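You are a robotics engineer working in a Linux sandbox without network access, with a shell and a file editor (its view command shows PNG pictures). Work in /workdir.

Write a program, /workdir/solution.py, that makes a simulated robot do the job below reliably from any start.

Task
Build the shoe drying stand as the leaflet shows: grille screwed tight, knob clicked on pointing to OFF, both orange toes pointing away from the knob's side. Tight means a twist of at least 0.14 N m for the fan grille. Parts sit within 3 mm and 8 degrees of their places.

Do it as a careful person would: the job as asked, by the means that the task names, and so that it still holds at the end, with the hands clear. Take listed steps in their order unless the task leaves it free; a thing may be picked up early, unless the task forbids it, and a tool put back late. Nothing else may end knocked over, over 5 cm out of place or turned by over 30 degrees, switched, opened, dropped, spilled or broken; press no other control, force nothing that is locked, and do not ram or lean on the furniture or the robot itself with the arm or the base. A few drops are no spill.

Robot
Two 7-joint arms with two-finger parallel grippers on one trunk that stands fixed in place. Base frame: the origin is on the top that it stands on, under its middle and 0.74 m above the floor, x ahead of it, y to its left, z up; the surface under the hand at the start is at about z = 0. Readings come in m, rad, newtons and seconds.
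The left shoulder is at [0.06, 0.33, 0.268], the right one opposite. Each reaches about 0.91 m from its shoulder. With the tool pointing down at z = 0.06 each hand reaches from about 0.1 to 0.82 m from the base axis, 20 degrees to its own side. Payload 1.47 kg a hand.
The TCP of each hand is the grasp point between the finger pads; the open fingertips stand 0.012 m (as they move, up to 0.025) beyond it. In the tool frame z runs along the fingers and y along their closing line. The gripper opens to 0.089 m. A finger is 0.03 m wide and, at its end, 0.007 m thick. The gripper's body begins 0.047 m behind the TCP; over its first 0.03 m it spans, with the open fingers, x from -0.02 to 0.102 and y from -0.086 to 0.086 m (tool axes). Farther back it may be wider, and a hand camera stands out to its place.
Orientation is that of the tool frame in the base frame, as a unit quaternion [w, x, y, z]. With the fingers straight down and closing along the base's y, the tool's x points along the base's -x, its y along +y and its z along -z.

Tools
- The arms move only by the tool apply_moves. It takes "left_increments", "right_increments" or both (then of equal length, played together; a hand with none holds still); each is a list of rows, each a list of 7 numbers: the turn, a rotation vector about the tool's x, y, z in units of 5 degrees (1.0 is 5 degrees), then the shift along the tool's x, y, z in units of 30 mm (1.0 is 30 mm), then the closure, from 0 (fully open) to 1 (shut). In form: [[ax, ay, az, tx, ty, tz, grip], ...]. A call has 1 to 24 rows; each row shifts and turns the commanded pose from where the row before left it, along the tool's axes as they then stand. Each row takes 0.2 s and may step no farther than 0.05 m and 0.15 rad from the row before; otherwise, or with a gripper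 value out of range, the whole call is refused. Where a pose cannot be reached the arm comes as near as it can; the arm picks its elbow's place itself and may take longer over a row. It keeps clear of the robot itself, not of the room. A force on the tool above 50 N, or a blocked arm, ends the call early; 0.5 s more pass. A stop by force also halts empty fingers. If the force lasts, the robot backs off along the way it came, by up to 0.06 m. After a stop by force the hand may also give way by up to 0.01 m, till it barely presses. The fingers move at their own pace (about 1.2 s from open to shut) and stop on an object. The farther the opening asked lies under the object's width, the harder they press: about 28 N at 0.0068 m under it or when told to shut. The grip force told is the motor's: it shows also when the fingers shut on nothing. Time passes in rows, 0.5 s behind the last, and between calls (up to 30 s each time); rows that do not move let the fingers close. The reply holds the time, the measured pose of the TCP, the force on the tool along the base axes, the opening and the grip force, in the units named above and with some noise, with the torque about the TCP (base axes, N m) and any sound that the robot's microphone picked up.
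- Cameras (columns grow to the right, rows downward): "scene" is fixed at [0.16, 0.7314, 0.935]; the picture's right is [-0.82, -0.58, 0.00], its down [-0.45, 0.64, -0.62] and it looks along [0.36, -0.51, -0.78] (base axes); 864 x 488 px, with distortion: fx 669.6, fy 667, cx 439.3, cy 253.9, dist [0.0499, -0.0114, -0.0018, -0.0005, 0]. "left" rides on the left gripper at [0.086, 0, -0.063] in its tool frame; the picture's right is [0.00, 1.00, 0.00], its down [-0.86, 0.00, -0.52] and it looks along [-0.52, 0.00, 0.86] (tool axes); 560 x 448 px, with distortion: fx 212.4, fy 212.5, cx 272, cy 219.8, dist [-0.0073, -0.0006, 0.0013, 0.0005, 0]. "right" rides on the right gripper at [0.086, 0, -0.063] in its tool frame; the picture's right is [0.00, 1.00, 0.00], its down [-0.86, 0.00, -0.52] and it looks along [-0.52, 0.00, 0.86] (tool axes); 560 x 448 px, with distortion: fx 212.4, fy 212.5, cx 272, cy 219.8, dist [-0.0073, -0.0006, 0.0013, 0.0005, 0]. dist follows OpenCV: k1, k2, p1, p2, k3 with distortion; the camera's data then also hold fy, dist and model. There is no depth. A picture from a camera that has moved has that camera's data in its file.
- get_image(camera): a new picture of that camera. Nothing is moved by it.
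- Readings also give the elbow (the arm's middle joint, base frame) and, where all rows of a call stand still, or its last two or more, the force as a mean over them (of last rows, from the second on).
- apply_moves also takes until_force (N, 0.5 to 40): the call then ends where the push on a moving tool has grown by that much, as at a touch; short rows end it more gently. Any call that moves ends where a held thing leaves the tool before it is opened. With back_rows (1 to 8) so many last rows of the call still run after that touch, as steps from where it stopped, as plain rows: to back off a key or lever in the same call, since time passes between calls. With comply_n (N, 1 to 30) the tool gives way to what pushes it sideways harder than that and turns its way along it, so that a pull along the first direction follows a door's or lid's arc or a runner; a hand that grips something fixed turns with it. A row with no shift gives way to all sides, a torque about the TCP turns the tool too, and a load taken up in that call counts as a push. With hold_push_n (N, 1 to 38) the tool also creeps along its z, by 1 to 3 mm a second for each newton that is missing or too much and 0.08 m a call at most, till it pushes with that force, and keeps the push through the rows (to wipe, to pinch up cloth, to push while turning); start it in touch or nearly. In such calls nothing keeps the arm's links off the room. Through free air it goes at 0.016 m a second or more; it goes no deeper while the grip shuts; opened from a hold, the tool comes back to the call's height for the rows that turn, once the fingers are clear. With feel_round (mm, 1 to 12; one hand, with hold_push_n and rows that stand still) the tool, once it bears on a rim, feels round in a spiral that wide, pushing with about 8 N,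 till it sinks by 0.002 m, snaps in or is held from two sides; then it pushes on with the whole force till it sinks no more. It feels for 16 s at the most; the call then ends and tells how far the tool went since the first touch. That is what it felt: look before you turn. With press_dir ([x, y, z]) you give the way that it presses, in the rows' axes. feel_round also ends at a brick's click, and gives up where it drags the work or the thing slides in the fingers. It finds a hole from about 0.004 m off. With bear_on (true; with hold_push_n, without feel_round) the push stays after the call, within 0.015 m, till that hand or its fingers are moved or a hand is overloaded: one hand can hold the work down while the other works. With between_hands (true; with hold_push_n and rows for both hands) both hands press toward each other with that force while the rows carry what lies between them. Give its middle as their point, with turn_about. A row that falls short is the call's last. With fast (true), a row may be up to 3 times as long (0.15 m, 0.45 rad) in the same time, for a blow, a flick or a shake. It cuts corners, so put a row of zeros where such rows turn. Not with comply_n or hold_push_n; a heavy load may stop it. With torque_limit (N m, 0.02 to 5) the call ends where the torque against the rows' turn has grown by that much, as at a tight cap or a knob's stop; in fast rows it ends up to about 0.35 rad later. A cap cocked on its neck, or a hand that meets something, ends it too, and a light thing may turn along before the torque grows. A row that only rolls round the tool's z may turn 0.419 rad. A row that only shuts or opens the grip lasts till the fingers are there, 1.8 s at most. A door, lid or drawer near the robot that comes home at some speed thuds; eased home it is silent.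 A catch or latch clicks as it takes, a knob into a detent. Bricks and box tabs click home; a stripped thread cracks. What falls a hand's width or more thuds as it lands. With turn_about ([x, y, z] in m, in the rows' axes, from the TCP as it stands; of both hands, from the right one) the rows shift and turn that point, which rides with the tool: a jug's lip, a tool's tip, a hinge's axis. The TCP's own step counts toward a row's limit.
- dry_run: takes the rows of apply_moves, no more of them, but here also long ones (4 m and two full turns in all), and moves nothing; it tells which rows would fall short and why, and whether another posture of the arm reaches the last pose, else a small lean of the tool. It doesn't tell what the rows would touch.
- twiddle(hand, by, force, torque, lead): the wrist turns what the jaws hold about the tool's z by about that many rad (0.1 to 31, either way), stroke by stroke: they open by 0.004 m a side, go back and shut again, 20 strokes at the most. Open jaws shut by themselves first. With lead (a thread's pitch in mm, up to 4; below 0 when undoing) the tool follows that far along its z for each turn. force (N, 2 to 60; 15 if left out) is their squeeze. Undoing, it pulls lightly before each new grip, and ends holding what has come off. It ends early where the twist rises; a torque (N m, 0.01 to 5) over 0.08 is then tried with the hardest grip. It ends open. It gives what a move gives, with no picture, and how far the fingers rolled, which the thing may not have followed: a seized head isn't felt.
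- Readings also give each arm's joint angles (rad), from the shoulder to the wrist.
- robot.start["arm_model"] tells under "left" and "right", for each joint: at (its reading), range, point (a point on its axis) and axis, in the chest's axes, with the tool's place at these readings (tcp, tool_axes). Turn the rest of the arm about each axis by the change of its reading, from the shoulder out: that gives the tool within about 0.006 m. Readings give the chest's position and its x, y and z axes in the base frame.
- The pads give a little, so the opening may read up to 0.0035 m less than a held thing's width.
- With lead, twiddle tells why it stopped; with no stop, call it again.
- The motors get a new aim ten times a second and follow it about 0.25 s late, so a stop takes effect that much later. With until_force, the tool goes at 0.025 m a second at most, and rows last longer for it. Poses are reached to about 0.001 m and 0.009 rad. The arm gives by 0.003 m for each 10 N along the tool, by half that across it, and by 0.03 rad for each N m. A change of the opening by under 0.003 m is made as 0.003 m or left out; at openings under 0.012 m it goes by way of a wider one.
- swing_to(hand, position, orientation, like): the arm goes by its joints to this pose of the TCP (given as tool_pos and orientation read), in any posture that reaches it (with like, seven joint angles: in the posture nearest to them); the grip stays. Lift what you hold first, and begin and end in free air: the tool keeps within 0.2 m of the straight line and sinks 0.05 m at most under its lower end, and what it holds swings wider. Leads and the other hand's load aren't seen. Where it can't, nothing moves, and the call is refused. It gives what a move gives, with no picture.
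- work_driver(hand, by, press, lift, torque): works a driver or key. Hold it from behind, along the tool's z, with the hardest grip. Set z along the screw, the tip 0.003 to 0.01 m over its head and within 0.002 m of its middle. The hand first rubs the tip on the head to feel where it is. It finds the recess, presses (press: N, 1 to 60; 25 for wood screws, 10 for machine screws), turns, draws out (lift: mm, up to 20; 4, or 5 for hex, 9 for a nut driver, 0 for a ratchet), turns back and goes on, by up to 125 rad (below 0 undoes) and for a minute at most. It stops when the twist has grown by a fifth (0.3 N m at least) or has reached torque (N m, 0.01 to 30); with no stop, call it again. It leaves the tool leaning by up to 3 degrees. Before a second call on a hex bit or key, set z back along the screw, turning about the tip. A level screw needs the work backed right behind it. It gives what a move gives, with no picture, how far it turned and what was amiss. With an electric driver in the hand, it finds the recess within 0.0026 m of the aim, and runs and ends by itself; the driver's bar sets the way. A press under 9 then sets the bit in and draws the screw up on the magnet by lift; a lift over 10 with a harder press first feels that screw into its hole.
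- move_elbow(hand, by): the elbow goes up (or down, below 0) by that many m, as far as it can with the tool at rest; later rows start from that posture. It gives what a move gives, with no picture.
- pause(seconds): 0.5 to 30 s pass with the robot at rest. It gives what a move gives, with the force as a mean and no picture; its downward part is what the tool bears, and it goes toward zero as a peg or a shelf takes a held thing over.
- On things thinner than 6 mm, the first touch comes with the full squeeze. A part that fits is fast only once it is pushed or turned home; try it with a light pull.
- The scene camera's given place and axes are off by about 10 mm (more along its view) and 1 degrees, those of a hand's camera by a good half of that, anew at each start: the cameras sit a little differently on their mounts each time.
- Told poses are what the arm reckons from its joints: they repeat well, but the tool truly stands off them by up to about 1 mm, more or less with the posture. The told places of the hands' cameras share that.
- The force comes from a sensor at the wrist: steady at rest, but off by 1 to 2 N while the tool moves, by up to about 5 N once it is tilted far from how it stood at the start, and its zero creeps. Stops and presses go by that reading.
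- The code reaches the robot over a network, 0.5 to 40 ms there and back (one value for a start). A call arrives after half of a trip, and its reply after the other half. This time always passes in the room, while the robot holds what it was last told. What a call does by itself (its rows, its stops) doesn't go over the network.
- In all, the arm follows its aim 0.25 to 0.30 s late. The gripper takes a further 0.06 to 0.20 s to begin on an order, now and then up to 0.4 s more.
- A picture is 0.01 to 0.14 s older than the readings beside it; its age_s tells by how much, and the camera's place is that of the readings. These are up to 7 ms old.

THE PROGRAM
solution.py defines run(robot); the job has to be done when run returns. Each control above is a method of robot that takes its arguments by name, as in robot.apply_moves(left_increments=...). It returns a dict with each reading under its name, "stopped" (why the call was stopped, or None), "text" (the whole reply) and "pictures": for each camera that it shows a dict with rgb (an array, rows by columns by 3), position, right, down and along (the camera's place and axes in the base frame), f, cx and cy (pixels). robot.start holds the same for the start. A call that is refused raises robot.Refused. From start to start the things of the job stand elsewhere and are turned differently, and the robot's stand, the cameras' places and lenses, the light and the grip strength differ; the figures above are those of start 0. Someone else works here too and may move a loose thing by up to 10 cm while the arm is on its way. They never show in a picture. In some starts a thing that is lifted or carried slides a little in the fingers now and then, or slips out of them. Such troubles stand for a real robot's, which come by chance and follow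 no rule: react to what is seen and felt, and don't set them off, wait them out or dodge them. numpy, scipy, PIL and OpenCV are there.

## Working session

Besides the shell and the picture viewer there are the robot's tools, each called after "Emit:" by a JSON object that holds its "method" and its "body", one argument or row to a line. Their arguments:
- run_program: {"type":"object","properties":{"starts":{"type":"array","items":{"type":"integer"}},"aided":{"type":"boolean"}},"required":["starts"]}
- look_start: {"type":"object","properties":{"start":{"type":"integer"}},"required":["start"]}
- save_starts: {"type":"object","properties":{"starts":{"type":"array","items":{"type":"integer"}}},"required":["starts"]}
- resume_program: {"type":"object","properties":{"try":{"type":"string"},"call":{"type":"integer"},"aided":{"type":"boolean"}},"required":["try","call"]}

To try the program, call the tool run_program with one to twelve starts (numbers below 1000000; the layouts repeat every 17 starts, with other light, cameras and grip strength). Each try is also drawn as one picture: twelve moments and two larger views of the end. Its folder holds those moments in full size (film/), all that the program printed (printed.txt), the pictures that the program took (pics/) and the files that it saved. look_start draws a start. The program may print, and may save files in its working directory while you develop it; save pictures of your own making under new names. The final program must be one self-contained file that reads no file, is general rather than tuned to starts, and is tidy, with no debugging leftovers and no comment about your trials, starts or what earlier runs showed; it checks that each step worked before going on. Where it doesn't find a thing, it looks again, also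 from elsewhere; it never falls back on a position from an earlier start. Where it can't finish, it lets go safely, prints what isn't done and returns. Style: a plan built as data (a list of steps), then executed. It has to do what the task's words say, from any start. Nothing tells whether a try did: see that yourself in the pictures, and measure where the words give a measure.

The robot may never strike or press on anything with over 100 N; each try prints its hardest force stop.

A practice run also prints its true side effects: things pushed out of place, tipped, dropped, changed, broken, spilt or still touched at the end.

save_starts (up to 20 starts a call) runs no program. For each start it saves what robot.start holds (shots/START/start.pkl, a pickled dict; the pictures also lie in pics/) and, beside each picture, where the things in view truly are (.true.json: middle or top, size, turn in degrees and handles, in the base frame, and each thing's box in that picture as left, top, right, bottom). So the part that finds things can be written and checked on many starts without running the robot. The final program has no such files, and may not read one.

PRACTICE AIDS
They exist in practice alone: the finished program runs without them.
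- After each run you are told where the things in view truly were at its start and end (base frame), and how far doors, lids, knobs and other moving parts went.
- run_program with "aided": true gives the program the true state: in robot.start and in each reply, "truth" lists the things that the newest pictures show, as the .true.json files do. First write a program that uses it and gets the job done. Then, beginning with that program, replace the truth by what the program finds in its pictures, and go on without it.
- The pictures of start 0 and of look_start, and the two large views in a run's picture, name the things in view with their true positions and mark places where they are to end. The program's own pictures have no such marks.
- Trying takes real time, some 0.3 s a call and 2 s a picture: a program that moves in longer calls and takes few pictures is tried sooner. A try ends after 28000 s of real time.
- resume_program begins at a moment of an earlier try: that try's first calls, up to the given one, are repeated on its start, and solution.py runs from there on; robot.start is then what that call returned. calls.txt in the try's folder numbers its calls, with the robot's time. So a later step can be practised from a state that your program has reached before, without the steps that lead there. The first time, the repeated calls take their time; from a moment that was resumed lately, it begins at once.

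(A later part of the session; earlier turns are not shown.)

```bash
cd /workdir && cat src/c_arm.py src/f_plan.py
```

```text
# ---------------------------------------------------------------- moving an arm

FULL_OPENING = 0.0889
STRETCH = 0.640
FLIP = turn("x", 180)
RADIUS, AZIMUTH, HEIGHT, ROLL = 0, 1, 2, 5


class Trouble(Exception):
    """Something did not go as planned; the step has to be planned anew from what is seen."""


class Arm:
    """One arm. Its ways are laid out in polar form about its shoulder:
    radius, azimuth, height, two angles of lean, and the roll of the camera away from outward.
    """

    def __init__(self, robot, hand, readings):
        self.robot, self.hand, self.readings = robot, hand, readings
        self.side = 1 if hand == "left" else -1
        chest = frame(np.array(readings["chest axes"]).T, readings["chest position"])
        self.shoulder = apply(chest, readings["arm_model"][hand]["point"][1])
        x, y, z = apply(inverse(self.pose), readings["pictures"][hand]["position"]) / MM
        self.camera_shape = Shape([np.vstack([block((x - 22, x + 32), (y - 24, y + 24), (z + 19, z - 40)),
                                              block((30,), (-15, 15), (-110, -150))])])
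        self.closure = 0.0
        self.sounds = ""

    @property
    def pose(self):
        w, x, y, z = self.readings[self.hand + "_orientation"]
        return frame(Rotation.from_quat([x, y, z, w]).as_matrix(), self.readings[self.hand + "_tool_pos"])

    @property
    def opening(self):
        return self.readings[self.hand + "_opening"]

    @property
    def joints(self):
        return self.readings[self.hand + "_joint angles"]

    @property
    def here(self):
        """The present pose in polar form, with the roll wound as the wrist is."""
        polar = self.polar(self.pose)
        wrist = self.side * np.degrees(self.joints[6])
        polar[ROLL] = wrist + wrap(polar[ROLL] - wrist)
        return polar

    def cloud(self, opening):
        """Points all over the hand and its camera, in the tool's frame."""
        return np.vstack([hand_shape(round(opening / MM)).cloud, self.camera_shape.cloud])

    def polar(self, poses):
        x, y = np.moveaxis(poses[..., :2, 3] - self.shoulder[:2], -1, 0)
        azimuth = np.arctan2(y, x)
        local = spin(-azimuth[..., None] * [0, 0, 1]) @ poses[..., :3, :3] @ FLIP[:3, :3]
        up = local[..., 2]
        lean = unit(np.cross([0, 0, 1], up)) * np.arccos(np.clip(up[..., 2:], -1, 1))
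        rest = spin(-lean) @ local
        roll = np.arctan2(rest[..., 1, 0], rest[..., 0, 0])
        return np.stack([np.hypot(x, y), np.degrees(azimuth), poses[..., 2, 3],
                         np.degrees(lean[..., 0]), np.degrees(lean[..., 1]), np.degrees(roll)], -1)

    def poses(self, polar):
        angle = np.radians(polar)
        result = np.zeros(polar.shape[:-1] + (4, 4))
        result[..., :3, :3] = (spin(angle[..., [AZIMUTH]] * [0, 0, 1]) @ spin(angle[..., 3:] * [1, 1, 0])
                               @ spin(angle[..., [ROLL]] * [0, 0, 1]) @ FLIP[:3, :3])
        result[..., 0, 3] = self.shoulder[0] + polar[..., RADIUS] * np.cos(angle[..., AZIMUTH])
        result[..., 1, 3] = self.shoulder[1] + polar[..., RADIUS] * np.sin(angle[..., AZIMUTH])
        result[..., 2, 3], result[..., 3, 3] = polar[..., HEIGHT], 1
        return result

    @staticmethod
    def wrist_offset(polar):
        """From the TCP to the wrist's centre: outward, sideways, up."""
        up = spin(np.radians(polar[..., 3:]) * [1, 1, 0])[..., 2]
        return 0.247 * up + 0.076 * unit(up * up[..., :1] - [1, 0, 0])

    def forearm(self, polar):
        """Points along the lowest line that the underside of forearm and wrist can take."""
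        wrist = self.wrist_offset(polar) + polar[:, [RADIUS, RADIUS, HEIGHT]] * [1, 0, 1]
        elbow = np.array([0.16, 0, self.shoulder[2] + 0.03])
        line = wrist[:, None] + (elbow - wrist)[:, None] * np.linspace(0, 0.7, 14)[:, None]
        up = spin(np.radians(polar[:, 3:]) * [1, 1, 0])[..., 2]
        hanging = wrist - self.wrist_offset(polar) + 0.247 * up + 0.076 * (up * up[:, 2:] - [0, 0, 1])
        line = np.hstack([line, hanging[:, None]])
        points = np.hstack([line + offset for offset in [(0, 0, -0.06), (0, 0.04, -0.04), (0, -0.04, -0.04)]])
        return points @ spin(-np.radians(polar[:, [AZIMUTH]]) * [0, 0, 1]) + self.shoulder * [1, 1, 0]

    def radius_range(self, polar):
        """The least and the greatest radius at which this height and lean can be had."""
        out, across, up = np.moveaxis(self.wrist_offset(polar), -1, 0)
        rise = polar[..., HEIGHT] + up - self.shoulder[2]
        return 0.14 - out, np.sqrt(np.maximum(STRETCH ** 2 - across ** 2 - rise ** 2, 0)) - out

    def within_reach(self, polar, rise=0.0):
        result = np.array(polar, float)
        result[..., HEIGHT] += rise
        result[..., RADIUS] = np.clip(result[..., RADIUS], *self.radius_range(result))
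        return result

    def leg(self, start, end, step=0.04):
        """Polar waypoints from start to end, each no more than a row from the one before."""
        fine = self.within_reach(np.linspace(start, end, 41))
        poses = self.poses(fine)
        moved = np.linalg.norm(np.diff(poses[:, :3, 3], axis=0), axis=1)
        turned = np.linalg.norm(np.diff(poses[:, :3, :3], axis=0), axis=(1, 2)) / np.sqrt(2)
        rows = np.r_[0, np.cumsum(np.maximum(moved / step, turned / 0.125) + 1e-6)]
        marks = np.linspace(0, rows[-1], int(np.ceil(rows[-1])) + 1)[1:]
        return np.stack([np.interp(marks, rows, column) for column in fine.T], -1)

    def command(self, control, **arguments):
        reply = getattr(self.robot, control)(**arguments)
        self.readings.update(reply)
        self.sounds += "".join(line for line in reply["text"].splitlines() if line.startswith("heard"))
        return reply

    def rows(self, poses):
        steps = [to_step(inverse(a) @ b) for a, b in zip([self.pose, *poses], poses)]
        return [np.r_[np.degrees(step[3:]) / 5, step[:3] / 0.03, self.closure].tolist() for step in steps]

    def play(self, rows, **options):
        return self.command("apply_moves", **{self.hand + "_increments": rows}, **options)

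    def stand(self, count, **options):
        return self.play([[0.0] * 6 + [self.closure]] * count, **options)

    def push(self, force, count):
        """Push along the fingers for so many rows, giving way sideways; then take the push off again."""
        self.stand(count, hold_push_n=force, comply_n=2)
        self.stand(5, hold_push_n=1, comply_n=2)

    def is_at(self, pose):
        distance, angle = gap(self.pose, pose)
        return distance < 0.006 and angle < 1.4

    def follow(self, waypoints, **options):
        """Move through free air; being stopped or falling short is trouble."""
        for part in np.array_split(self.poses(waypoints), -(-len(waypoints) // 24)):
            stopped = self.play(self.rows(list(part)), **options)["stopped"]
            if not stopped and not self.is_at(part[-1]) and gap(self.pose, part[-1])[0] < 0.02:
                stopped = self.go(part[-1], **options)["stopped"]
            if stopped or not self.is_at(part[-1]):
                raise Trouble(f"the {self.hand} arm {(stopped or 'fell short').split(';')[0]}")

    def could_follow(self, legs):
        """Ask the robot whether it could take these legs one after the other."""
        marks = np.vstack([leg[::-8][::-1] for leg in legs])[-24:]
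        reply = self.robot.dry_run(**{self.hand + "_increments": self.rows(list(self.poses(marks)))})
        return "fall short" not in reply["text"]

    def go(self, target, step=0.02, **options):
        """A short straight move."""
        start = self.pose
        distance, angle = gap(start, target)
        count = min(int(max(distance / step, angle / 7)) + 1, 24)
        return self.play(self.rows([blend(start, target, (i + 1) / count) for i in range(count)]), **options)

    def swing(self, polar):
        """Go by the joints to an upright pose, into the posture that has the elbow on top."""
        pose, angle = self.poses(polar), np.radians(polar) * self.side
        self.command("swing_to", hand=self.hand, position=pose[:3, 3].tolist(),
                     orientation=np.roll(Rotation.from_matrix(pose[:3, :3]).as_quat(), 1).tolist(),
                     like=[-angle[AZIMUTH], 0, 0, 1.7, 0, 1.5, angle[ROLL]])

    def set_opening(self, width):
        self.closure = float(np.clip(1 - width / FULL_OPENING, 0, 1))
        return self.stand(1)


# ---------------------------------------------------------------- planning moves

HOVER = 0.025           # the gap left before the last, guarded way down
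CRUISE = 0.118          # nothing is carried across the table lower than this
DROP = 0.005            # how far above the table a thing may be let go
MOST_LEAN = 66          # degrees, of the tool from straight down
CROWDING = np.array([np.inf, 3, 1.2, 0.5, 0.15, 0])     # the cost of keeping only so many margins
DOWN = np.array([0, 0, -1.0])


@dataclass(eq=False)
class Hold:
    """A way to take a thing."""
    arm: Arm
    thing: Thing
    width: float            # of the thing between the pads
    opening: float          # of the fingers on their way down
    tool: np.ndarray        # the tool's pose
    grip: np.ndarray        # the thing's pose in the tool's frame once the fingers have shut
    cost: float

    @property
    def hover(self):
        lowest = apply(self.tool, self.arm.cloud(self.opening))[:, 2].min()
        return self.arm.within_reach(self.arm.polar(self.tool), self.thing.top - lowest + HOVER)

    @property
    def slipped(self):
        return self.arm.opening < self.width - 0.004

    @property
    def cloud(self):
        return np.vstack([self.arm.cloud(self.width), apply(self.grip, self.thing.kind.shape.cloud)])


@dataclass(eq=False)
class Move:
    """A thing is taken by a hold and brought to a goal, which may be a seat."""
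    hold: Hold
    goal: np.ndarray
    cost: float
    seat: Seat = None
    angle: float = 0        # by which the thing is turned in the seat

    @property
    def tool(self):
        return self.goal @ inverse(self.hold.grip)

    @property
    def hover(self):
        arm = self.hold.arm
        return arm.within_reach(arm.polar(self.tool), HOVER + (self.seat.entry * MM if self.seat else 0.01))


def spare_reach(arm, polar, rise):
    """How far within the arm's reach these poses stay while they rise by so much."""
    ranges = [arm.radius_range(polar + np.eye(6)[HEIGHT] * height) for height in (0, rise)]
    return np.min([[polar[..., RADIUS] - least, most - polar[..., RADIUS]] for least, most in ranges], axis=(0, 1))


def strain(arm, polar, rise):
    """How awkward these poses are for the arm; infinite for those that it can't take."""
    spare, roll, lean = spare_reach(arm, polar, rise), abs(polar[:, ROLL]), np.hypot(polar[:, 3], polar[:, 4])
    azimuth = np.radians(arm.side * polar[:, AZIMUTH])
    from_other_arm = np.hypot(polar[:, RADIUS] * np.cos(azimuth),
                              polar[:, RADIUS] * np.sin(azimuth) + 2 * abs(arm.shoulder[1]))
    cost = (0.7 * np.exp(-abs(spare) / 0.02) + (roll / 165) ** 4 + (lean / 50) ** 2 + (polar[:, 3] / 50) ** 2
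            + 8 * np.maximum(0.36 - from_other_arm, 0))
    return np.where((spare > 0) & (roll + lean / 3 < 160) & (abs(polar[:, AZIMUTH]) < 110), cost, np.inf)


def upright_at(arm, places):
    """Polar poses with the tool straight down at these places."""
    x, y, z = np.moveaxis(places - arm.shoulder * [1, 1, 0], -1, 0)
    return np.stack([np.hypot(x, y), np.degrees(np.arctan2(y, x)), z, 0 * z, 0 * z, 0 * z], -1)


def route(arm, start, goal, cloud, relief):
    """Legs that lead up, across and down to a polar pose, clear of everything; None if there are none."""
    ends = np.array([start, goal])
    at_ends = relief.margins_kept(arm, ends, cloud).clip(max=2)
    level = np.array([1, 0.007, 0, 0.002, 0.002, 0.002])       # metres of sideways travel for each polar unit
    lowest = np.array([apply(pose, cloud)[:, 2].min() for pose in arm.poses(ends)])
    least = (ends[:, HEIGHT] + np.maximum(CRUISE - lowest, 0)).max()
    heights = np.arange(least, max(least, 0.42) + 0.01, 0.03)
    for lean, height, inward in itertools.product((1, 0) if abs(ends[:, 3:5]).max() > 5 else (1,), heights, (1, 0.8, 0.6)):
        up, over = arm.within_reach(ends, height - ends[:, HEIGHT])
        drawn_in = arm.within_reach(np.array([up, over]) * [inward, 1, 1, lean, lean, 1])
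        legs = [arm.leg(a, b) for a, b in itertools.pairwise([start, up, *drawn_in, over, goal])
                if abs(a - b) @ level + abs(a - b)[HEIGHT] > 0.002] or [goal[None]]
        way = np.vstack(legs)
        needs = (at_ends + abs(way[:, None] - ends) @ level // 0.03).min(1).clip(max=4)
        if (relief.margins_kept(arm, way, cloud) >= needs).all():
            return legs
    return None


def closing_lines(thing, axes):
    """The directions, not far from level, along which a pinch can be taken."""
    if axes != "round":
        lines = [thing.pose[:3, "xyz".index(axis)] for axis in axes]
    elif abs(thing.pose[2, 2]) > 0.98:
        lines = circle(1, 0, steps=24)[:12]
    else:
        lines = [unit(np.cross(thing.pose[:3, 2], DOWN))]
    return [sign * line for line in lines if abs(line[2]) < 0.72 for sign in (1, -1)]


def closing_along(line):
    """The tool's turn in which it closes along a line and points as far down as it can."""
    side = unit(np.cross(line, DOWN))
    return frame(np.c_[side, line, np.cross(side, line)])


def fit_for(holds, rest):
    """Those of the holds that can put their thing into a rest, each with the thing's pose there; the best first."""
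    result = []
    for hold in holds:
        kind = hold.thing.kind
        pose = min((rest @ turn("z", angle) for angle in range(0, 360, kind.period or 15)),
                   key=lambda pose: (pose @ inverse(hold.grip))[2, 2])
        tool = pose @ inverse(hold.grip)
        lean = np.degrees(np.arccos(np.clip(-tool[2, 2], -1, 1)))
        if lean < MOST_LEAN and apply(tool, hold.arm.cloud(hold.opening))[:, 2].min() > 0.002 - DROP:
            result.append((hold.cost + (lean / 50) ** 2, hold, shift(*-apply(pose, kind.shape.middle)[:2]) @ pose))
    return [(hold, pose) for _, hold, pose in sorted(result, key=lambda entry: entry[0])]


class Planner:
    """Chooses arms, holds and places."""

    def __init__(self, arms, scene):
        self.arms, self.scene = arms, scene
        self.shunned = {arm: [] for arm in arms}

    @contextlib.contextmanager
    def trying(self, arm, tool):
        """Note a pose if it leads to trouble, so that others are preferred from then on."""
        try:
            yield
        except Trouble:
            self.shunned[arm].append(arm.polar(tool))
            raise

    def rate(self, arm, tools, opening, relief, rise, raised=0.0):
        polar = arm.polar(np.reshape(tools, (-1, 4, 4)))
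        cost = strain(arm, polar, rise)
        for failed in self.shunned[arm]:
            nearness = np.exp(-((polar - failed) / [0.05, 6, 0.03, 25, 25, 50]) ** 2)
            cost += 0.5 * nearness[:, :3].prod(1) + 2 * nearness.prod(1)
        fine = np.isfinite(cost)
        if fine.any():
            cost[fine] += CROWDING[relief.margins_kept(arm, arm.within_reach(polar[fine], raised), arm.cloud(opening))]
        return cost

    def holds(self, thing, relief, plain):
        """The ways to take a thing, the best first. Plain ones come from straight above and serve for mounting.
        Others may lean, or meet the thing askew; it then may turn as the fingers shut."""
        own, result = Relief([thing]), []
        stances = [(0, 0)] if plain else [(lean, share * (0.007 + 0.008 * min(abs(lean) / 40, 1)))
                                          for lean in range(-60, 61, 10) for share in (0, 0.5, 1)]
        for rank, (axes, point, width) in enumerate(thing.kind.pinches[:1 if plain else None]):
            pad = shift(*apply(thing.pose, np.array(point) * MM))
            lifts = np.array([shift(z=up) @ pad for _, up in stances])
            leans = np.array([turn("y", lean) @ shift(z=(10 - fingertip(width)) * MM) for lean, _ in stances])
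            twists = [0] if plain or axes == "round" or not thing.upright else [0, 15, -15, 30, -30]
            for line, twist, arm in itertools.product(closing_lines(thing, axes), twists, self.arms):
                askew = abs(twist) + np.degrees(np.arcsin(abs(line[2])))
                opening = min((width + 14 + 0.7 * askew) * MM, FULL_OPENING)
                squares = lifts @ closing_along(line) @ leans
                tools = lifts @ turn("z", twist) @ closing_along(unit(line * [1, 1, 0])) @ leans
                costs = self.rate(arm, tools, opening, relief, 0.02) + rank + askew / 10 + abs(twist) / 10
                clear = own.margins_kept(arm, arm.polar(tools), arm.cloud(opening)) > 0
                result += [Hold(arm, thing, width * MM, opening, tools[i], inverse(squares[i]) @ thing.pose,
                                costs[i] + 60 * stances[i][1]) for i in np.flatnonzero(clear & np.isfinite(costs))]
        return sorted(result, key=lambda hold: hold.cost)

    def pressings(self, part, place, leans):
        """The ways to bring the shut fingertips just over a place on top of a part, the best first."""
        relief, target, result = Relief(self.scene.obstacles(part)), np.r_[place[:2], part.top + 0.008], []
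        for arm in self.arms:
            tools = arm.poses(upright_at(arm, target) + [(0, 0, 0, 0, lean, roll) for lean in leans
                                                         for roll in range(-150, 151, 30)])
            for tool in tools:
                points = apply(tool, arm.cloud(0))
                tool[:3, 3] += target - points[points[:, 2] < points[:, 2].min() + 0.002].mean(0)
            result += [Hold(arm, part, 0, 0, tool, inverse(tool) @ part.pose, cost)
                       for tool, cost in zip(tools, self.rate(arm, tools, 0, relief, 0.02)) if cost < np.inf]
        return sorted(result, key=lambda hold: hold.cost)

    def nudging(self, part):
        """The best move that draws a part toward open table under the shut fingertips, or None."""
        obstacles, moves = self.scene.obstacles(part), []
        relief, shares = Relief(obstacles), np.linspace(0.2, 1, 5)
        places, costs = self.spots(part, obstacles)
        holds = self.pressings(part, part.middle, (0, -20, -40, -55, 25))[:24]
        for offset in [*circle(0.08, 0, steps=16), *circle(0.04, 0, steps=16)]:
            points = apply(part.pose, part.kind.shape.inner) + (offset * shares[:, None])[:, None]
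            cells = cell_of(points)
            if (points[..., 2] + 0.006 > relief.heights[cells][..., 0]).all() and self.scene.table[cells].all():
                goal = shift(*offset) @ part.pose
                onward = (costs + 20 * np.linalg.norm(places - part.middle - offset, axis=1)).min(initial=99)
                moves += [Move(hold, goal, onward + self.rate(hold.arm, [shift(*offset * share) @ hold.tool for share in shares],
                                                              0, relief, 0.02).max() + hold.cost) for hold in holds]
        return min((move for move in moves if move.cost < np.inf), key=lambda move: move.cost, default=None)

    def can_be_done(self, move, relief):
        """Whether there are ways to the thing and from there to its goal."""
        hold, arm = move.hold, move.hold.arm
        start = arm.polar(hold.tool)
        lifted = arm.within_reach(start, 0.02)
        return (relief.margins_kept(arm, arm.leg(start, hold.hover, 0.01), arm.cloud(hold.opening)).min() > 0
                and route(arm, lifted, move.hover, hold.cloud, relief) is not None)

    def mounting(self, part, seats, obstacles):
        """The best move that brings a part straight to one of these seats, or None."""
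        relief, moves = Relief(obstacles), []
        holds = self.holds(part, relief, plain=True) if part.upright else []
        for seat, arm in itertools.product(seats, self.arms):
            trials = [Move(hold, seat.pose(self.scene.base) @ turn("z", angle), hold.cost, seat, angle)
                      for hold in holds if hold.arm is arm for angle in range(0, 360, part.kind.period or 45)]
            if trials:
                costs = self.rate(arm, [trial.tool for trial in trials], trials[0].hold.width + 0.006, relief,
                                  seat.entry * MM + 0.01, raised=0.012)
                moves += [replace(trial, cost=trial.cost + cost) for trial, cost in zip(trials, costs) if cost < np.inf]
        moves.sort(key=lambda move: move.cost)
        return next((move for move in moves[:6] if self.can_be_done(move, relief)), None)

    def spots(self, part, obstacles):
        """Free places on the table and their costs: roomy ones that both arms reach are best."""
        free = self.scene.table & (Relief(obstacles).heights[..., 0] < 0.003)
        places = block(np.arange(0.15, 0.8, 0.025), np.arange(-0.6, 0.6, 0.025), [0])
        room = cv2.distanceTransform(free, cv2.DIST_L2, 5)[cell_of(places)] * CELL
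        costs = (25 * np.maximum(0.1 - room, 0) + 20 * np.maximum(0.12 - beside(self.scene.base.pose, places), 0)
                 + np.linalg.norm(places - part.middle, axis=1))
        for arm in self.arms:
            costs += 2 * np.minimum(strain(arm, upright_at(arm, places + [0, 0, 0.06]), 0.1), 0.7)
        return places[room > 0.05], costs[room > 0.05]

    def puttings(self, hold, rest, spots, relief):
        """Moves that set a thing down on one of the free places, the best first."""
        places, place_costs = spots
        turns = [turn("z", angle) @ rest for angle in range(0, 360, 30)]
        goals = (np.reshape([shift(*place) for place in places], (-1, 1, 4, 4)) @ turns).reshape(-1, 4, 4)
        costs = np.repeat(place_costs, len(turns))
        tools = goals @ inverse(hold.grip)
        polar = hold.arm.polar(tools)
        if rest[2, 2] < 0.98:       # to be righted later, a thing had best lie in line with the arm
            costs += 2 * np.sin(np.radians(polar[:, ROLL])) ** 2 + 10 * abs(polar[:, RADIUS] - 0.48)
        best = np.argsort(costs + strain(hold.arm, polar, 0.04))[:80]
        costs = costs[best] + self.rate(hold.arm, tools[best], hold.opening, relief, 0.04, raised=DROP) + hold.cost
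        return [Move(hold, goals[best[i]], costs[i]) for i in np.argsort(costs) if costs[i] < np.inf]

    def restaging(self, part, keep_clear=()):
        """The best move that stands a part where it is easy to mount from; failing that,
        one that lays it where it can be righted; failing that, None."""
        obstacles, (upright, *lying) = self.scene.obstacles(part), part.kind.rests
        relief, spots = Relief(obstacles), self.spots(part, [*obstacles, *keep_clear])
        holds = self.holds(part, relief, plain=False)

        def moves_to(rest):
            options = fit_for(holds, rest)[:36]
            for first in range(0, len(options), 9):
                moves = [move for hold, pose in options[first:first + 9]
                         for move in self.puttings(hold, pose, spots, relief)[:4]]
                moves.sort(key=lambda move: move.cost)
                yield from (move for move in moves[:24] if self.can_be_done(move, relief))

        halfway = (move for rest in lying if not part.upright for move in itertools.islice(moves_to(rest), 8)
                   if fit_for(self.holds(Thing(part.kind, move.goal), relief, plain=False), upright))
        return next(itertools.chain(moves_to(upright), halfway), None)

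    def seats_in_reach(self, offsets):
        """For each shift of the base, by how much the worst seat is within the reach of an arm."""
        spares = []
        for seat in SEATS:
            _, (*_, height), width = seat.kind.pinches[0]
            places = apply(seat.pose(self.scene.base), [0, 0, (height + fingertip(width) - 10) * MM]) + offsets
            spares.append(np.max([spare_reach(arm, upright_at(arm, places), seat.entry * MM + HOVER)
                                  for arm in self.arms], axis=0))
        return np.min(spares, axis=0)

    def lane(self):
        """The shift that brings all seats within reach past the fewest parts, and those parts."""
        scene = self.scene
        offsets = block(np.arange(-0.36, 0.2, 0.01), np.arange(-0.3, 0.3, 0.01), [0])
        offsets = offsets[self.seats_in_reach(offsets) > 0.02]
        corners = apply(scene.base.pose, block((-0.17, 0.17), (-0.09, 0.09), [0]))
        foot = apply(scene.leaflet.pose, block(np.linspace(-0.21, 0.21, 15), (0, 0.07, 0.14), [0]))

        def passed_at(points):
            return np.min([beside(scene.base.pose, points - offsets[:, None] * share)
                           for share in np.linspace(0.2, 1, 9)], axis=0).min(1)

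        in_lane = np.array([passed_at(apply(part.pose, part.kind.shape.points[::4])) < 0.02 for part in scene.loose])
        fine = scene.table[cell_of(corners + offsets[:, None])].all(1) & (passed_at(foot) > 0.02)
        costs = np.linalg.norm(offsets, axis=1) + 0.03 * in_lane.sum(0) - passed_at(foot).clip(max=0.08)
        if not fine.any():
            raise Trouble("there is no place for the base within reach")
        best = np.where(fine, costs, np.inf).argmin()
        return offsets[best], [part for part, flags in zip(scene.loose, in_lane) if flags[best]]

    def dragging(self, offset):
        """The best move that draws the base by so much, or None."""
        base = self.scene.base
        relief, moves = Relief(self.scene.obstacles(base)), []
        for hold in self.holds(base, relief, plain=False)[:40]:
            tools = [shift(*offset * share) @ hold.tool for share in (0.3, 0.6, 1)]
            cost = hold.cost + self.rate(hold.arm, tools, hold.opening, relief, 0.04).max()
            moves += [Move(hold, shift(*offset) @ base.pose, cost)] if cost < np.inf else []
        return min(moves, key=lambda move: move.cost, default=None)


def beside(base_pose, points):
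    """How far these points lie beside the base."""
    return np.linalg.norm(np.maximum(abs(apply(inverse(base_pose), points)[..., :2]) - (0.16, 0.08), 0), axis=-1)
```

```bash
cd /workdir && cat src/e_room.py src/e_rummage.py src/g_watch.py
```

```text
# ---------------------------------------------------------------- what stands where

CELL, CORNER, CELLS = 0.0025, np.array([-0.3, -1.0]), np.array([600, 800])
MARGINS = np.array([0.003, 0.006, 0.010, 0.015, 0.022])


def cell_of(points):
    cells = ((points[..., :2] - CORNER) / CELL).round().astype(int).clip(0, CELLS - 1)
    return cells[..., 0], cells[..., 1]


@functools.lru_cache(maxsize=200)
def heights_of(kind, pose):
    """The patch of the map that a thing covers, and its heights there, widened by each of the margins."""
    pose = np.reshape(pose, (4, 4))
    points = apply(pose, kind.shape.points)
    patch = tuple(map(slice, cell_of(points.min(0) - 0.03), cell_of(points.max(0) + 0.03)))
    i, j = np.mgrid[patch]
    eyes = np.c_[CORNER + np.c_[i.ravel(), j.ravel()] * CELL, np.ones(i.size)]
    depths = kind.shape.hits(apply(inverse(pose), eyes), -pose[2, :3]).min(0, initial=2)
    heights = (1 - depths).reshape(i.shape).astype(np.float32)
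    distances = np.hypot(*np.ogrid[-10:11, -10:11]) * CELL
    return patch, np.dstack([cv2.dilate(heights, (distances < margin + CELL / 4).astype(np.uint8)) + float(margin)
                             for margin in MARGINS])


class Relief:
    """A map of the heights that a hand has to stay above."""

    def __init__(self, things):
        self.heights = np.full((*CELLS, len(MARGINS)), 0.002, np.float32)
        for thing in things:
            patch, heights = heights_of(thing.kind, tuple(thing.pose.ravel()))
            np.maximum(self.heights[patch], heights, out=self.heights[patch])

    def margins_kept(self, arm, polar, cloud):
        """For each pose, how many of the margins the forearm and a cloud on the tool keep."""
        result = []
        for part in np.array_split(polar, len(polar) // 100 + 1):
            tools = arm.poses(part)
            points = np.hstack([cloud @ tools[:, :3, :3].swapaxes(1, 2) + tools[:, None, :3, 3], arm.forearm(part)])
            result.append((points[..., 2:] > self.heights[cell_of(points)]).all(1).sum(1))
        return np.concatenate(result)


class Scene:
    """The things on the table as they were last seen, and how far the work has come."""

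    def __init__(self, arms):
        self.base, self.leaflet = Thing(BASE, shift(z=-1), lost=True), Thing(LEAFLET, shift(z=-1), lost=True)
        self.parts = [Thing(kind, shift(z=-1), lost=True) for kind, count in PARTS.items() for _ in range(count)]
        self.robot = [Thing(COLUMN, np.eye(4))] + [Thing(COLUMN, shift(*arm.shoulder[:2])) for arm in arms]
        self.seated, self.fastened = {}, set()
        self.table = None

    @property
    def things(self):
        return [self.base, self.leaflet, *self.parts]

    @property
    def lost(self):
        return [thing for thing in self.things if thing.lost]

    @property
    def loose(self):
        return [part for part in self.parts if not part.lost and part not in self.seated.values()]

    def known(self, *but):
        return [thing for thing in self.things if not thing.lost and thing not in but]

    def obstacles(self, *but):
        fixed = [self.base, self.leaflet, Thing(WALL, self.leaflet.pose), *self.robot]
        return [thing for thing in fixed + [part for part in self.parts if not part.lost] if thing not in but]

    def assembly(self):
        """The base and what is seated on it, each just where it belongs."""
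        return [Thing(BASE, self.base.pose)] + [
            Thing(seat.kind, seat.pose(self.base) @ shift(z=0 if seat in self.fastened else seat.proud * MM))
            for seat in self.seated]

    def move(self, thing, pose):
        """Note a new pose; what is seated goes along with the base."""
        if thing is self.base:
            for part in self.seated.values():
                part.pose = pose @ inverse(thing.pose) @ part.pose
        thing.pose, thing.lost = pose, False

    def unseat(self, seat):
        """Note that a part, and all that is stacked on it, has to be mounted anew."""
        del self.seated[seat]
        self.fastened.discard(seat)
        for other in [other for other in self.seated if other.on is seat]:
            self.unseat(other)

    def map_table(self, views):
        """Note where there is table: between the things, and wherever its colour shows."""
        seen = Volume(views, self.known(), (CORNER, CORNER + CELLS * CELL), 4 * CELL).layer(0, "table")
        self.table = (cv2.resize(seen.astype(np.float32), CELLS[::-1]) > 0.8).astype(np.uint8)
        feet = np.vstack([apply(thing.pose, thing.kind.shape.points) for thing in self.known(self.leaflet)])
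        among = cv2.fillConvexPoly(np.zeros_like(self.table), cv2.convexHull(np.column_stack(cell_of(feet)[::-1])), 1)
        beyond = cv2.distanceTransform(1 - among, cv2.DIST_L2, 5) * CELL
        self.table = (ndimage.binary_fill_holes(self.table | (beyond < 0.02)) & (beyond < 0.25)).astype(np.uint8)


# ---------------------------------------------------------------- finding a part that has fallen

def disc(radius):
    return cv2.getStructuringElement(cv2.MORPH_ELLIPSE, (2 * radius + 1,) * 2)


def come_to_rest(thing):
    """The thing put just into one of its rests on the table or the deck, if it is that near to one; else None."""
    for rest, level in itertools.product(thing.kind.rests, (0, DECK * MM)):
        poses = [shift(z=level) @ rest @ turn("z", angle) for angle in range(0, 360, thing.kind.period or 3)]
        pose = max(poses, key=lambda pose: pose[2, :3] @ thing.pose[2, :3])
        pose = turn("z", heading(thing.pose @ inverse(pose))) @ pose
        offset = thing.middle - apply(pose, thing.kind.shape.middle)
        if pose[2, :3] @ thing.pose[2, :3] > 0.98 and abs(offset[2]) < 0.01:
            return Thing(thing.kind, shift(*offset[:2]) @ pose)
    return None


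class Rummage(Volume):
    """The search for a part that may lie anyhow, on the table, on the base or against something."""

    def __init__(self, kind, views, scene):
        self.kind, self.known, self.table = kind, scene.known(), scene.table
        super().__init__(views, self.known, WORK_AREA, 0.004)
        self.ground = Relief(self.known).heights[..., 0]
        colour = "pale" if kind.colour in ("grey", "white") else kind.colour
        self.decks = {view: self.paint_deck(view, scene.base.pose, scene.known(scene.base), colour) for view in views}
        self.colour = np.dstack([self.layer(height, colour) for height in np.arange(0, 0.2, self.cell)])

    @staticmethod
    def paint_deck(view, base_pose, others, colour):
        """The glossy deck is as pale as some parts, so on it these are told by their edges."""
        deck = 1 - view.uncovered([Thing(BARE_DECK, base_pose)])
        bare = view.uncovered([Thing(FITTINGS, base_pose), *others])
        slopes = cv2.morphologyEx(cv2.GaussianBlur(view.channels[..., 0], (0, 0), 1), cv2.MORPH_GRADIENT, disc(1))
        edgy = cv2.erode(cv2.dilate((slopes > 14) & cv2.erode(deck & bare, disc(4)), disc(24)), disc(18))
        shown = edgy if colour == "pale" else view.colours[colour] & view.uncovered(others)
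        return deck * view.uncovered([other for other in others if other.top > 0.1]) * (1 + shown)

    def paint(self, view, mask, height, colour):
        return np.maximum(super().paint(view, mask, height, colour), self.decks[view] * (height > DECK * MM))

    def patches(self):
        """The places near the cameras where most of the part's colour is left over."""
        places = np.moveaxis(np.indices(self.counts), 0, -1) * self.cell + self.corner
        above = np.arange(self.colour.shape[2]) * self.cell - self.ground[cell_of(places)][..., None]
        scores = (ndimage.gaussian_filter(self.colour, 2.5) * (abs(above - 0.01) < 0.035)).max(2)
        near = sum(np.linalg.norm(places - view.pose[:2, 3], axis=2) < 0.3 for view in self.views) > 1
        scores *= near * self.table[cell_of(places)]
        return [np.r_[places[at], 0] for at in summits(scores, 4, 12) if scores[at] > 0.3]

    def lay(self, rotation, place):
        """The part turned so and laid near a place on whatever is there, and how well the colours fit it.
        A place above the table is taken as it is."""
        shape = self.kind.shape
        if place[2] > 0:
            return Thing(self.kind, frame(rotation, place) @ shift(*-shape.middle)), 1.0
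        outer = (shape.cloud[::4] - shape.middle) @ rotation.T
        outer -= 0.004 * unit(outer)
        places = place + block(range(-11, 12), range(-11, 12), [0]) * self.cell
        places[:, 2] = (self.ground[cell_of(places[:, None] + outer)] - outer[:, 2]).max(1)
        inner = places[:, None] + (shape.inner - shape.middle) @ rotation.T - [*self.corner, 0]
        scores = ndimage.map_coordinates(self.colour, inner.T / self.cell, order=0).mean(0)
        return Thing(self.kind, frame(rotation, places[scores.argmax()]) @ shift(*-shape.middle)), scores.max()

    def merit(self, thing, views):
        """How clearly more of its edges are borne out than would be by chance; less if it is sunk or afloat."""
        share, count = support(thing, views, self.known)
        points = apply(thing.pose, self.kind.shape.inner)
        depths = np.min([other.kind.shape.distance(apply(inverse(other.pose), points)) for other in self.known], axis=0)
        depths = np.minimum(depths, points[:, 2])
        return (share - 0.3 - (depths < 0).mean() / 2 - 10 * max(depths.min() - 0.012, 0)) * np.sqrt(count)

    def explain(self, place):
        """The poses that might account for a patch, each with its merit."""
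        kind = self.kind
        tilts = kind.rests + [turn("x", tilt) @ turn("z", angle) for tilt in range(15, 180, 15)
                              for angle in np.arange(0, kind.period or 1, 18 / np.sin(np.radians(tilt)))]
        laid = [self.lay((turn("z", yaw) @ tilt)[:3, :3], place) for tilt in tilts for yaw in range(0, 360, 15)]
        likeliest, best = max(laid, key=lambda entry: entry[1])
        views = best_views(likeliest, self.views, self.known, 4)
        if len(views) < 2:
            return
        blurs = [max(1, round(0.003 / view.pixel_size(likeliest.middle))) for view in views]
        offsets = block(range(-3, 4), range(-3, 4), (-1, 0, 1)) * 0.003
        near = [other for other in self.known if np.linalg.norm(other.middle - place) < other.kind.shape.radius + 0.12]
        scores = np.reshape([slide(trial, views, blurs, near, offsets) if score > 0.65 * best else 0
                             for trial, score in laid], (len(tilts), -1))
        scores *= scores == ndimage.maximum_filter1d(scores + 0, 5, mode="wrap")
        for row in range(len(kind.rests)):
            scores[row, np.argsort(scores[row])[-2:]] *= 10
        for index in np.argsort(-scores.ravel())[:min(2 * len(kind.rests) + 10, np.count_nonzero(scores))]:
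            trial = laid[index][0]
            rough = come_to_rest(trial)
            fit([trial], views, near, (8, 6, 5, 4, 3, 2.5), doubt=ANYHOW, pivot=shift(*trial.middle))
            yield 0.8 * self.merit(trial, views), trial
            for resting in filter(None, [rough, come_to_rest(trial)]):
                fit([resting], views, near, (6, 4, 3, 2.5))
                yield self.merit(resting, views), resting

    def find(self, part):
        """The pose that a part most likely has now, or None if it is not to be seen."""
        unmoved = Thing(part.kind, part.pose)
        views = best_views(unmoved, self.views, self.known, 4)
        fit([unmoved], views, self.known, (6, 4, 3, 2.5))
        findings = [(2.2, None), (1.3 * self.merit(unmoved, views), unmoved)]
        for number, place in enumerate(self.patches() + [part.middle] * bool(part.middle[2] > DECK * MM)):
            if number == 0 or max(merit for merit, _ in findings) < 5:
                findings += self.explain(place)
        found = max(findings, key=lambda finding: finding[0])[1]
        return found and found.pose


# ---------------------------------------------------------------- keeping track of things

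LEEWAY = 0.008          # by how much a thing seen from aside may seem to have moved
IN_SEAT = np.array([0.001, 0.001, 0.01, 0, 0, 0.4])
SURVEY = [(0.40, -25, 0.34, -150), (0.40, -15, 0.34, -90), (0.38, -15, 0.34, -10), (0.40, -35, 0.34, 60),
          (0.44, -35, 0.34, 145), (0.56, -35, 0.33, 100), (0.56, -30, 0.33, -140)]     # for the left arm
PARKED, AHEAD, AT_REST = (0.3, 65, 0.36), (0.46, -10, 0.38), (0.3, 5, 0.4)


class Watcher:
    """Moves the arms about, takes pictures and keeps the scene up to date."""

    def __init__(self, robot):
        readings = dict(robot.start)
        self.arms = [Arm(robot, hand, readings) for hand in HANDS]
        self.cameras = {arm: Camera() for arm in self.arms}
        self.scene = Scene(self.arms)
        self.troubles = Trouble, robot.Refused
        self.hold = None        # how a thing is held just now
        self.suspect = None     # a place that has to be looked at before the work goes on
        self.vouched = set()    # things that one picture missed, but that were then found unmoved

    def way(self, arm, start, goal, hold):
        cloud = hold.cloud if hold else arm.cloud(arm.opening)
        legs = route(arm, start, goal, cloud, Relief(self.scene.obstacles(hold and hold.thing)))
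        if legs is None:
            raise Trouble(f"no free way for the {arm.hand} arm")
        return legs

    def steer(self, arm, goal):
        for leg in self.way(arm, arm.here, goal, self.hold if self.hold and self.hold.arm is arm else None):
            arm.follow(leg)

    @staticmethod
    def station(arm, radius, azimuth, height):
        return np.array([radius, arm.side * azimuth, height, 0, 0, np.clip(arm.here[ROLL], -120, 120)])

    def unwind(self, arm):
        """The upper arm twists as the arm works, and the wrist may bend over backward; undo that high up."""
        if abs(arm.joints[2]) > 1.3 or arm.joints[5] < 0.2:
            with contextlib.suppress(*self.troubles):
                self.steer(arm, arm.within_reach(arm.here, AHEAD[HEIGHT] - arm.here[HEIGHT]))
                if arm.joints[5] > 0.2:
                    self.steer(arm, self.station(arm, *AHEAD))
            with contextlib.suppress(*self.troubles):
                if arm.here[HEIGHT] > 0.07 + max(part.top for part in self.scene.parts):
                    arm.swing(self.station(arm, *AHEAD))

    def park(self, arm):
        if gap(arm.pose, arm.poses(self.station(arm, *PARKED)))[0] > 0.02:
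            self.unwind(arm)
            self.steer(arm, self.station(arm, *PARKED))

    def make_room_for(self, arm):
        for other in self.arms:
            if other is not arm:
                self.park(other)
        self.unwind(arm)

    def look(self, arm):
        return View(arm.command("get_image", camera=arm.hand)["pictures"][arm.hand], arm, self.cameras[arm])

    def look_from(self, arm, stations):
        """A picture from each station, or from as near to it as the arm gets."""
        self.make_room_for(arm)
        views = []
        for station in stations:
            with contextlib.suppress(Trouble):
                self.steer(arm, station)
            views.append(self.look(arm))
        return views

    def look_at(self, place, height=0.2):
        """Pictures of a place from all round."""
        arm = min(self.arms, key=lambda arm: upright_at(arm, place)[RADIUS])
        rolls = np.array([-135, -45, 45, 135]) * (1 if arm.here[ROLL] < 0 else -1)
        stations = upright_at(arm, place * [1, 1, 0] + [0, 0, height]) + np.outer(rolls, np.eye(6)[ROLL])
        stations[:, [RADIUS, AZIMUTH]] = stations[:, [RADIUS, AZIMUTH]].clip([0.28, -80], [1, 80])
        relief = Relief(self.scene.obstacles())
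        for _ in range(7):
            cramped = relief.margins_kept(arm, stations, arm.cloud(arm.opening)) < len(MARGINS)
            stations = arm.within_reach(stations, 0.025 * cramped)
        return self.look_from(arm, stations)

    def survey(self):
        """Pictures of the whole table with both cameras."""
        views = []
        for arm in self.arms:
            new = self.look_from(arm, [np.array([radius, arm.side * azimuth, height, 0, 0, arm.side * roll])
                                       for radius, azimuth, height, roll in SURVEY])
            self.cameras[arm].table_colour = np.median([view.rgb[:220:4, ::4] for view in new], axis=(0, 1, 2))
            views += new
        return views

    def refit(self, thing, start, views, others, close):
        """The pose fitted from a start, and the share of the edges borne out, or None if too few of them show.
        The base's long sides fit even when it is shifted, so from close by its deck's fittings are judged too."""
        pieces = self.scene.assembly() if thing is self.scene.base else [thing]
        body = [Thing(piece.kind, start @ inverse(thing.pose) @ piece.pose) for piece in pieces]
        fit(body, views, body + others, (8, 6, 4, 3, 2) if views else (), pivot=shift(*body[0].middle))
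        results = []
        for above in (-np.inf, (DECK + 4) * MM) if thing is self.scene.base and close else (-np.inf,):
            shares, counts = np.transpose([support(piece, views, body + others, above) for piece in body])
            results += [shares @ counts / counts.sum()] if counts.sum() > 10 + 40 * len(views) else []
        return body[0].pose, min(results, default=None)

    def review(self, things, views, leeway=0.0):
        """Fit the things anew where the pictures show them well, but ignore shifts within the leeway.
        Those that are not there count as lost."""
        scene, close = self.scene, len(views) == 1
        for thing in things:
            others = scene.known(thing, *scene.seated.values()) if thing is scene.base else scene.known(thing)
            shown = best_views(thing, views, others, 5)
            pose, share = self.refit(thing, thing.pose, shown, others, close)
            if share is None:
                continue
            if share < 0.5:
                trial, (offsets, blurs) = Thing(thing.kind, thing.pose), shifts_to_try(thing, shown, 0.1)
                slide(trial, shown, blurs, others, offsets)
                other_pose, other_share = self.refit(thing, trial.pose, shown, others, close)
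                if (other_share or 0) > share + 0.15:
                    pose, share = other_pose, other_share
            moved = gap(thing.pose, pose)[0]
            if share < (0.42 if thing.lost else 0.27) or (close and moved > 0.012):
                thing.lost = thing.lost or thing not in self.vouched
            elif moved >= leeway or thing.lost:
                scene.move(thing, pose)

    def review_near(self, place, view, aim=None):
        """Make sure that all round a place still stands as it is known; the thing aimed at is located anew."""
        near = [part for part in self.scene.loose if np.linalg.norm((part.middle - place)[:2]) < 0.16
                and not (self.hold and self.hold.thing is part)]
        if beside(self.scene.base.pose, place) < 0.12:
            near.insert(0, self.scene.base)
        for thing in near:
            self.review([thing], [view], leeway=0 if thing is aim else LEEWAY)
        for thing in near:
            if thing.lost:
                self.suspect = thing.middle
                raise Trouble(f"the {thing.kind.name} is not where it was")

    def find_base(self, views, calibrate):
        seed = Volume(views, [], WORK_AREA, 0.008).likely_poses(BASE, 1)[0][1]
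        trial = settle(Thing(BASE, seed), views, [])[0]
        fit([trial], views, [], (12, 10, 8, 6, 4), calibrate=calibrate)
        trial = settle(trial, views, [])[0]
        fit([trial], views, [], (6, 4, 3, 2.5), calibrate=calibrate)
        if support(trial, views, [])[0] > 0.35:
            self.scene.move(self.scene.base, trial.pose)

    def find_standing(self, kinds, views):
        for kind in kinds:
            lost = [thing for thing in self.scene.lost if thing.kind is kind]
            for thing, found in zip(lost, search(kind, len(lost), views, self.scene.known()) if lost else []):
                self.scene.move(thing, found.pose)

    def find_seated(self, views):
        """Note the parts that have ended up in a seat after all."""
        scene = self.scene
        for seat, part in itertools.product(SEATS, scene.parts):
            free = seat not in scene.seated and part not in scene.seated.values() and seat.kind is part.kind
            near = part.upright and np.linalg.norm((part.pose - seat.pose(scene.base))[:2, 3]) < 0.01
            if free and near and (seat.on is None or seat.on in scene.seated):
                before = part.pose, part.lost
                if self.gauge(part, seat, views) < (seat.proud + 3) * MM:
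                    scene.seated[seat] = part
                else:
                    part.pose, part.lost = before

    def get_bearings(self):
        """Find everything for the first time, and learn from it how the cameras sit on the hands."""
        scene, views = self.scene, self.survey()
        self.find_base(views, calibrate=True)
        if scene.base.lost:
            raise Trouble("the base is not to be seen")
        for _ in range(2):
            self.find_standing([LEAFLET, *PARTS], views)
            fit(scene.known(scene.leaflet), views, scene.known(), (3, 2.5, 2), calibrate=True)
        scene.map_table(views)

    def update_base(self, views):
        self.review([self.scene.base], views, LEEWAY)
        if self.scene.base.lost:
            self.find_base(views, calibrate=False)
        self.find_standing([LEAFLET], views)
        return not self.scene.base.lost

    def update(self, views):
        """Bring the scene up to date from close pictures."""
        scene, doubted = self.scene, {thing: thing.pose for thing in self.scene.lost}
        if self.update_base(views):
            self.review(scene.loose, views, LEEWAY)
            self.find_seated(views)
            for part in scene.parts:
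                pose = Rummage(part.kind, views, scene).find(part) if part.lost else None
                if pose is not None:
                    scene.move(part, pose)
                    self.find_seated(views)
        self.vouched |= {thing for thing, pose in doubted.items() if gap(pose, thing.pose)[0] < 0.004 and not thing.lost}

    def likely_places(self):
        """Where to look for what is lost: where a survey shows something unaccounted for, then all over."""
        views = self.survey()
        if self.update_base(views):
            for part in self.scene.parts:
                places = Rummage(part.kind, views, self.scene).patches() if part.lost else []
                yield from (place for place in places if part.lost)
        yield from block((0.2, 0.45, 0.7), (0.4, 0.13, -0.13, -0.4), [0])

    def take_stock(self):
        """Know where everything is, looking first where the last trouble arose."""
        scene = self.scene
        if scene.table is None:
            self.get_bearings()
        if self.suspect is not None:
            for part in scene.loose:
                part.lost = np.linalg.norm(part.middle - self.suspect) < 0.01
            self.update(self.look_at(self.suspect))
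            self.suspect = None
        places = self.likely_places()
        while scene.lost:
            place = next(places, None)
            if place is None:
                raise Trouble(f"the {scene.lost[0].kind.name} is not to be seen")
            self.update(self.look_at(place))

    def gauge(self, part, seat, views):
        """Find how a part sits in its seat; tell by how much it stands too high, or inf if it is not rightly in."""
        home, others = seat.pose(self.scene.base), self.scene.known(part)
        lowest = home @ turn("z", heading(inverse(home) @ part.pose))
        trials = [Thing(part.kind, shift(z=height * MM) @ lowest) for height in np.linspace(0, seat.entry, 4)]
        for trial in trials:
            fit([trial], views, others, (6, 5, 4, 3, 3, 2), doubt=IN_SEAT)
        shares = [support(trial, views, others)[0] for trial in trials]
        part.pose, part.lost = trials[np.argmax(shares)].pose, max(shares) < 0.3
        error = inverse(home) @ part.pose
        askew = part.kind.pinches[0][0] != "round" and abs(wrap(heading(error), part.kind.period)) > 7
        return np.inf if part.lost or askew or np.hypot(*error[:2, 3]) > 0.004 else error[2, 3]
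```

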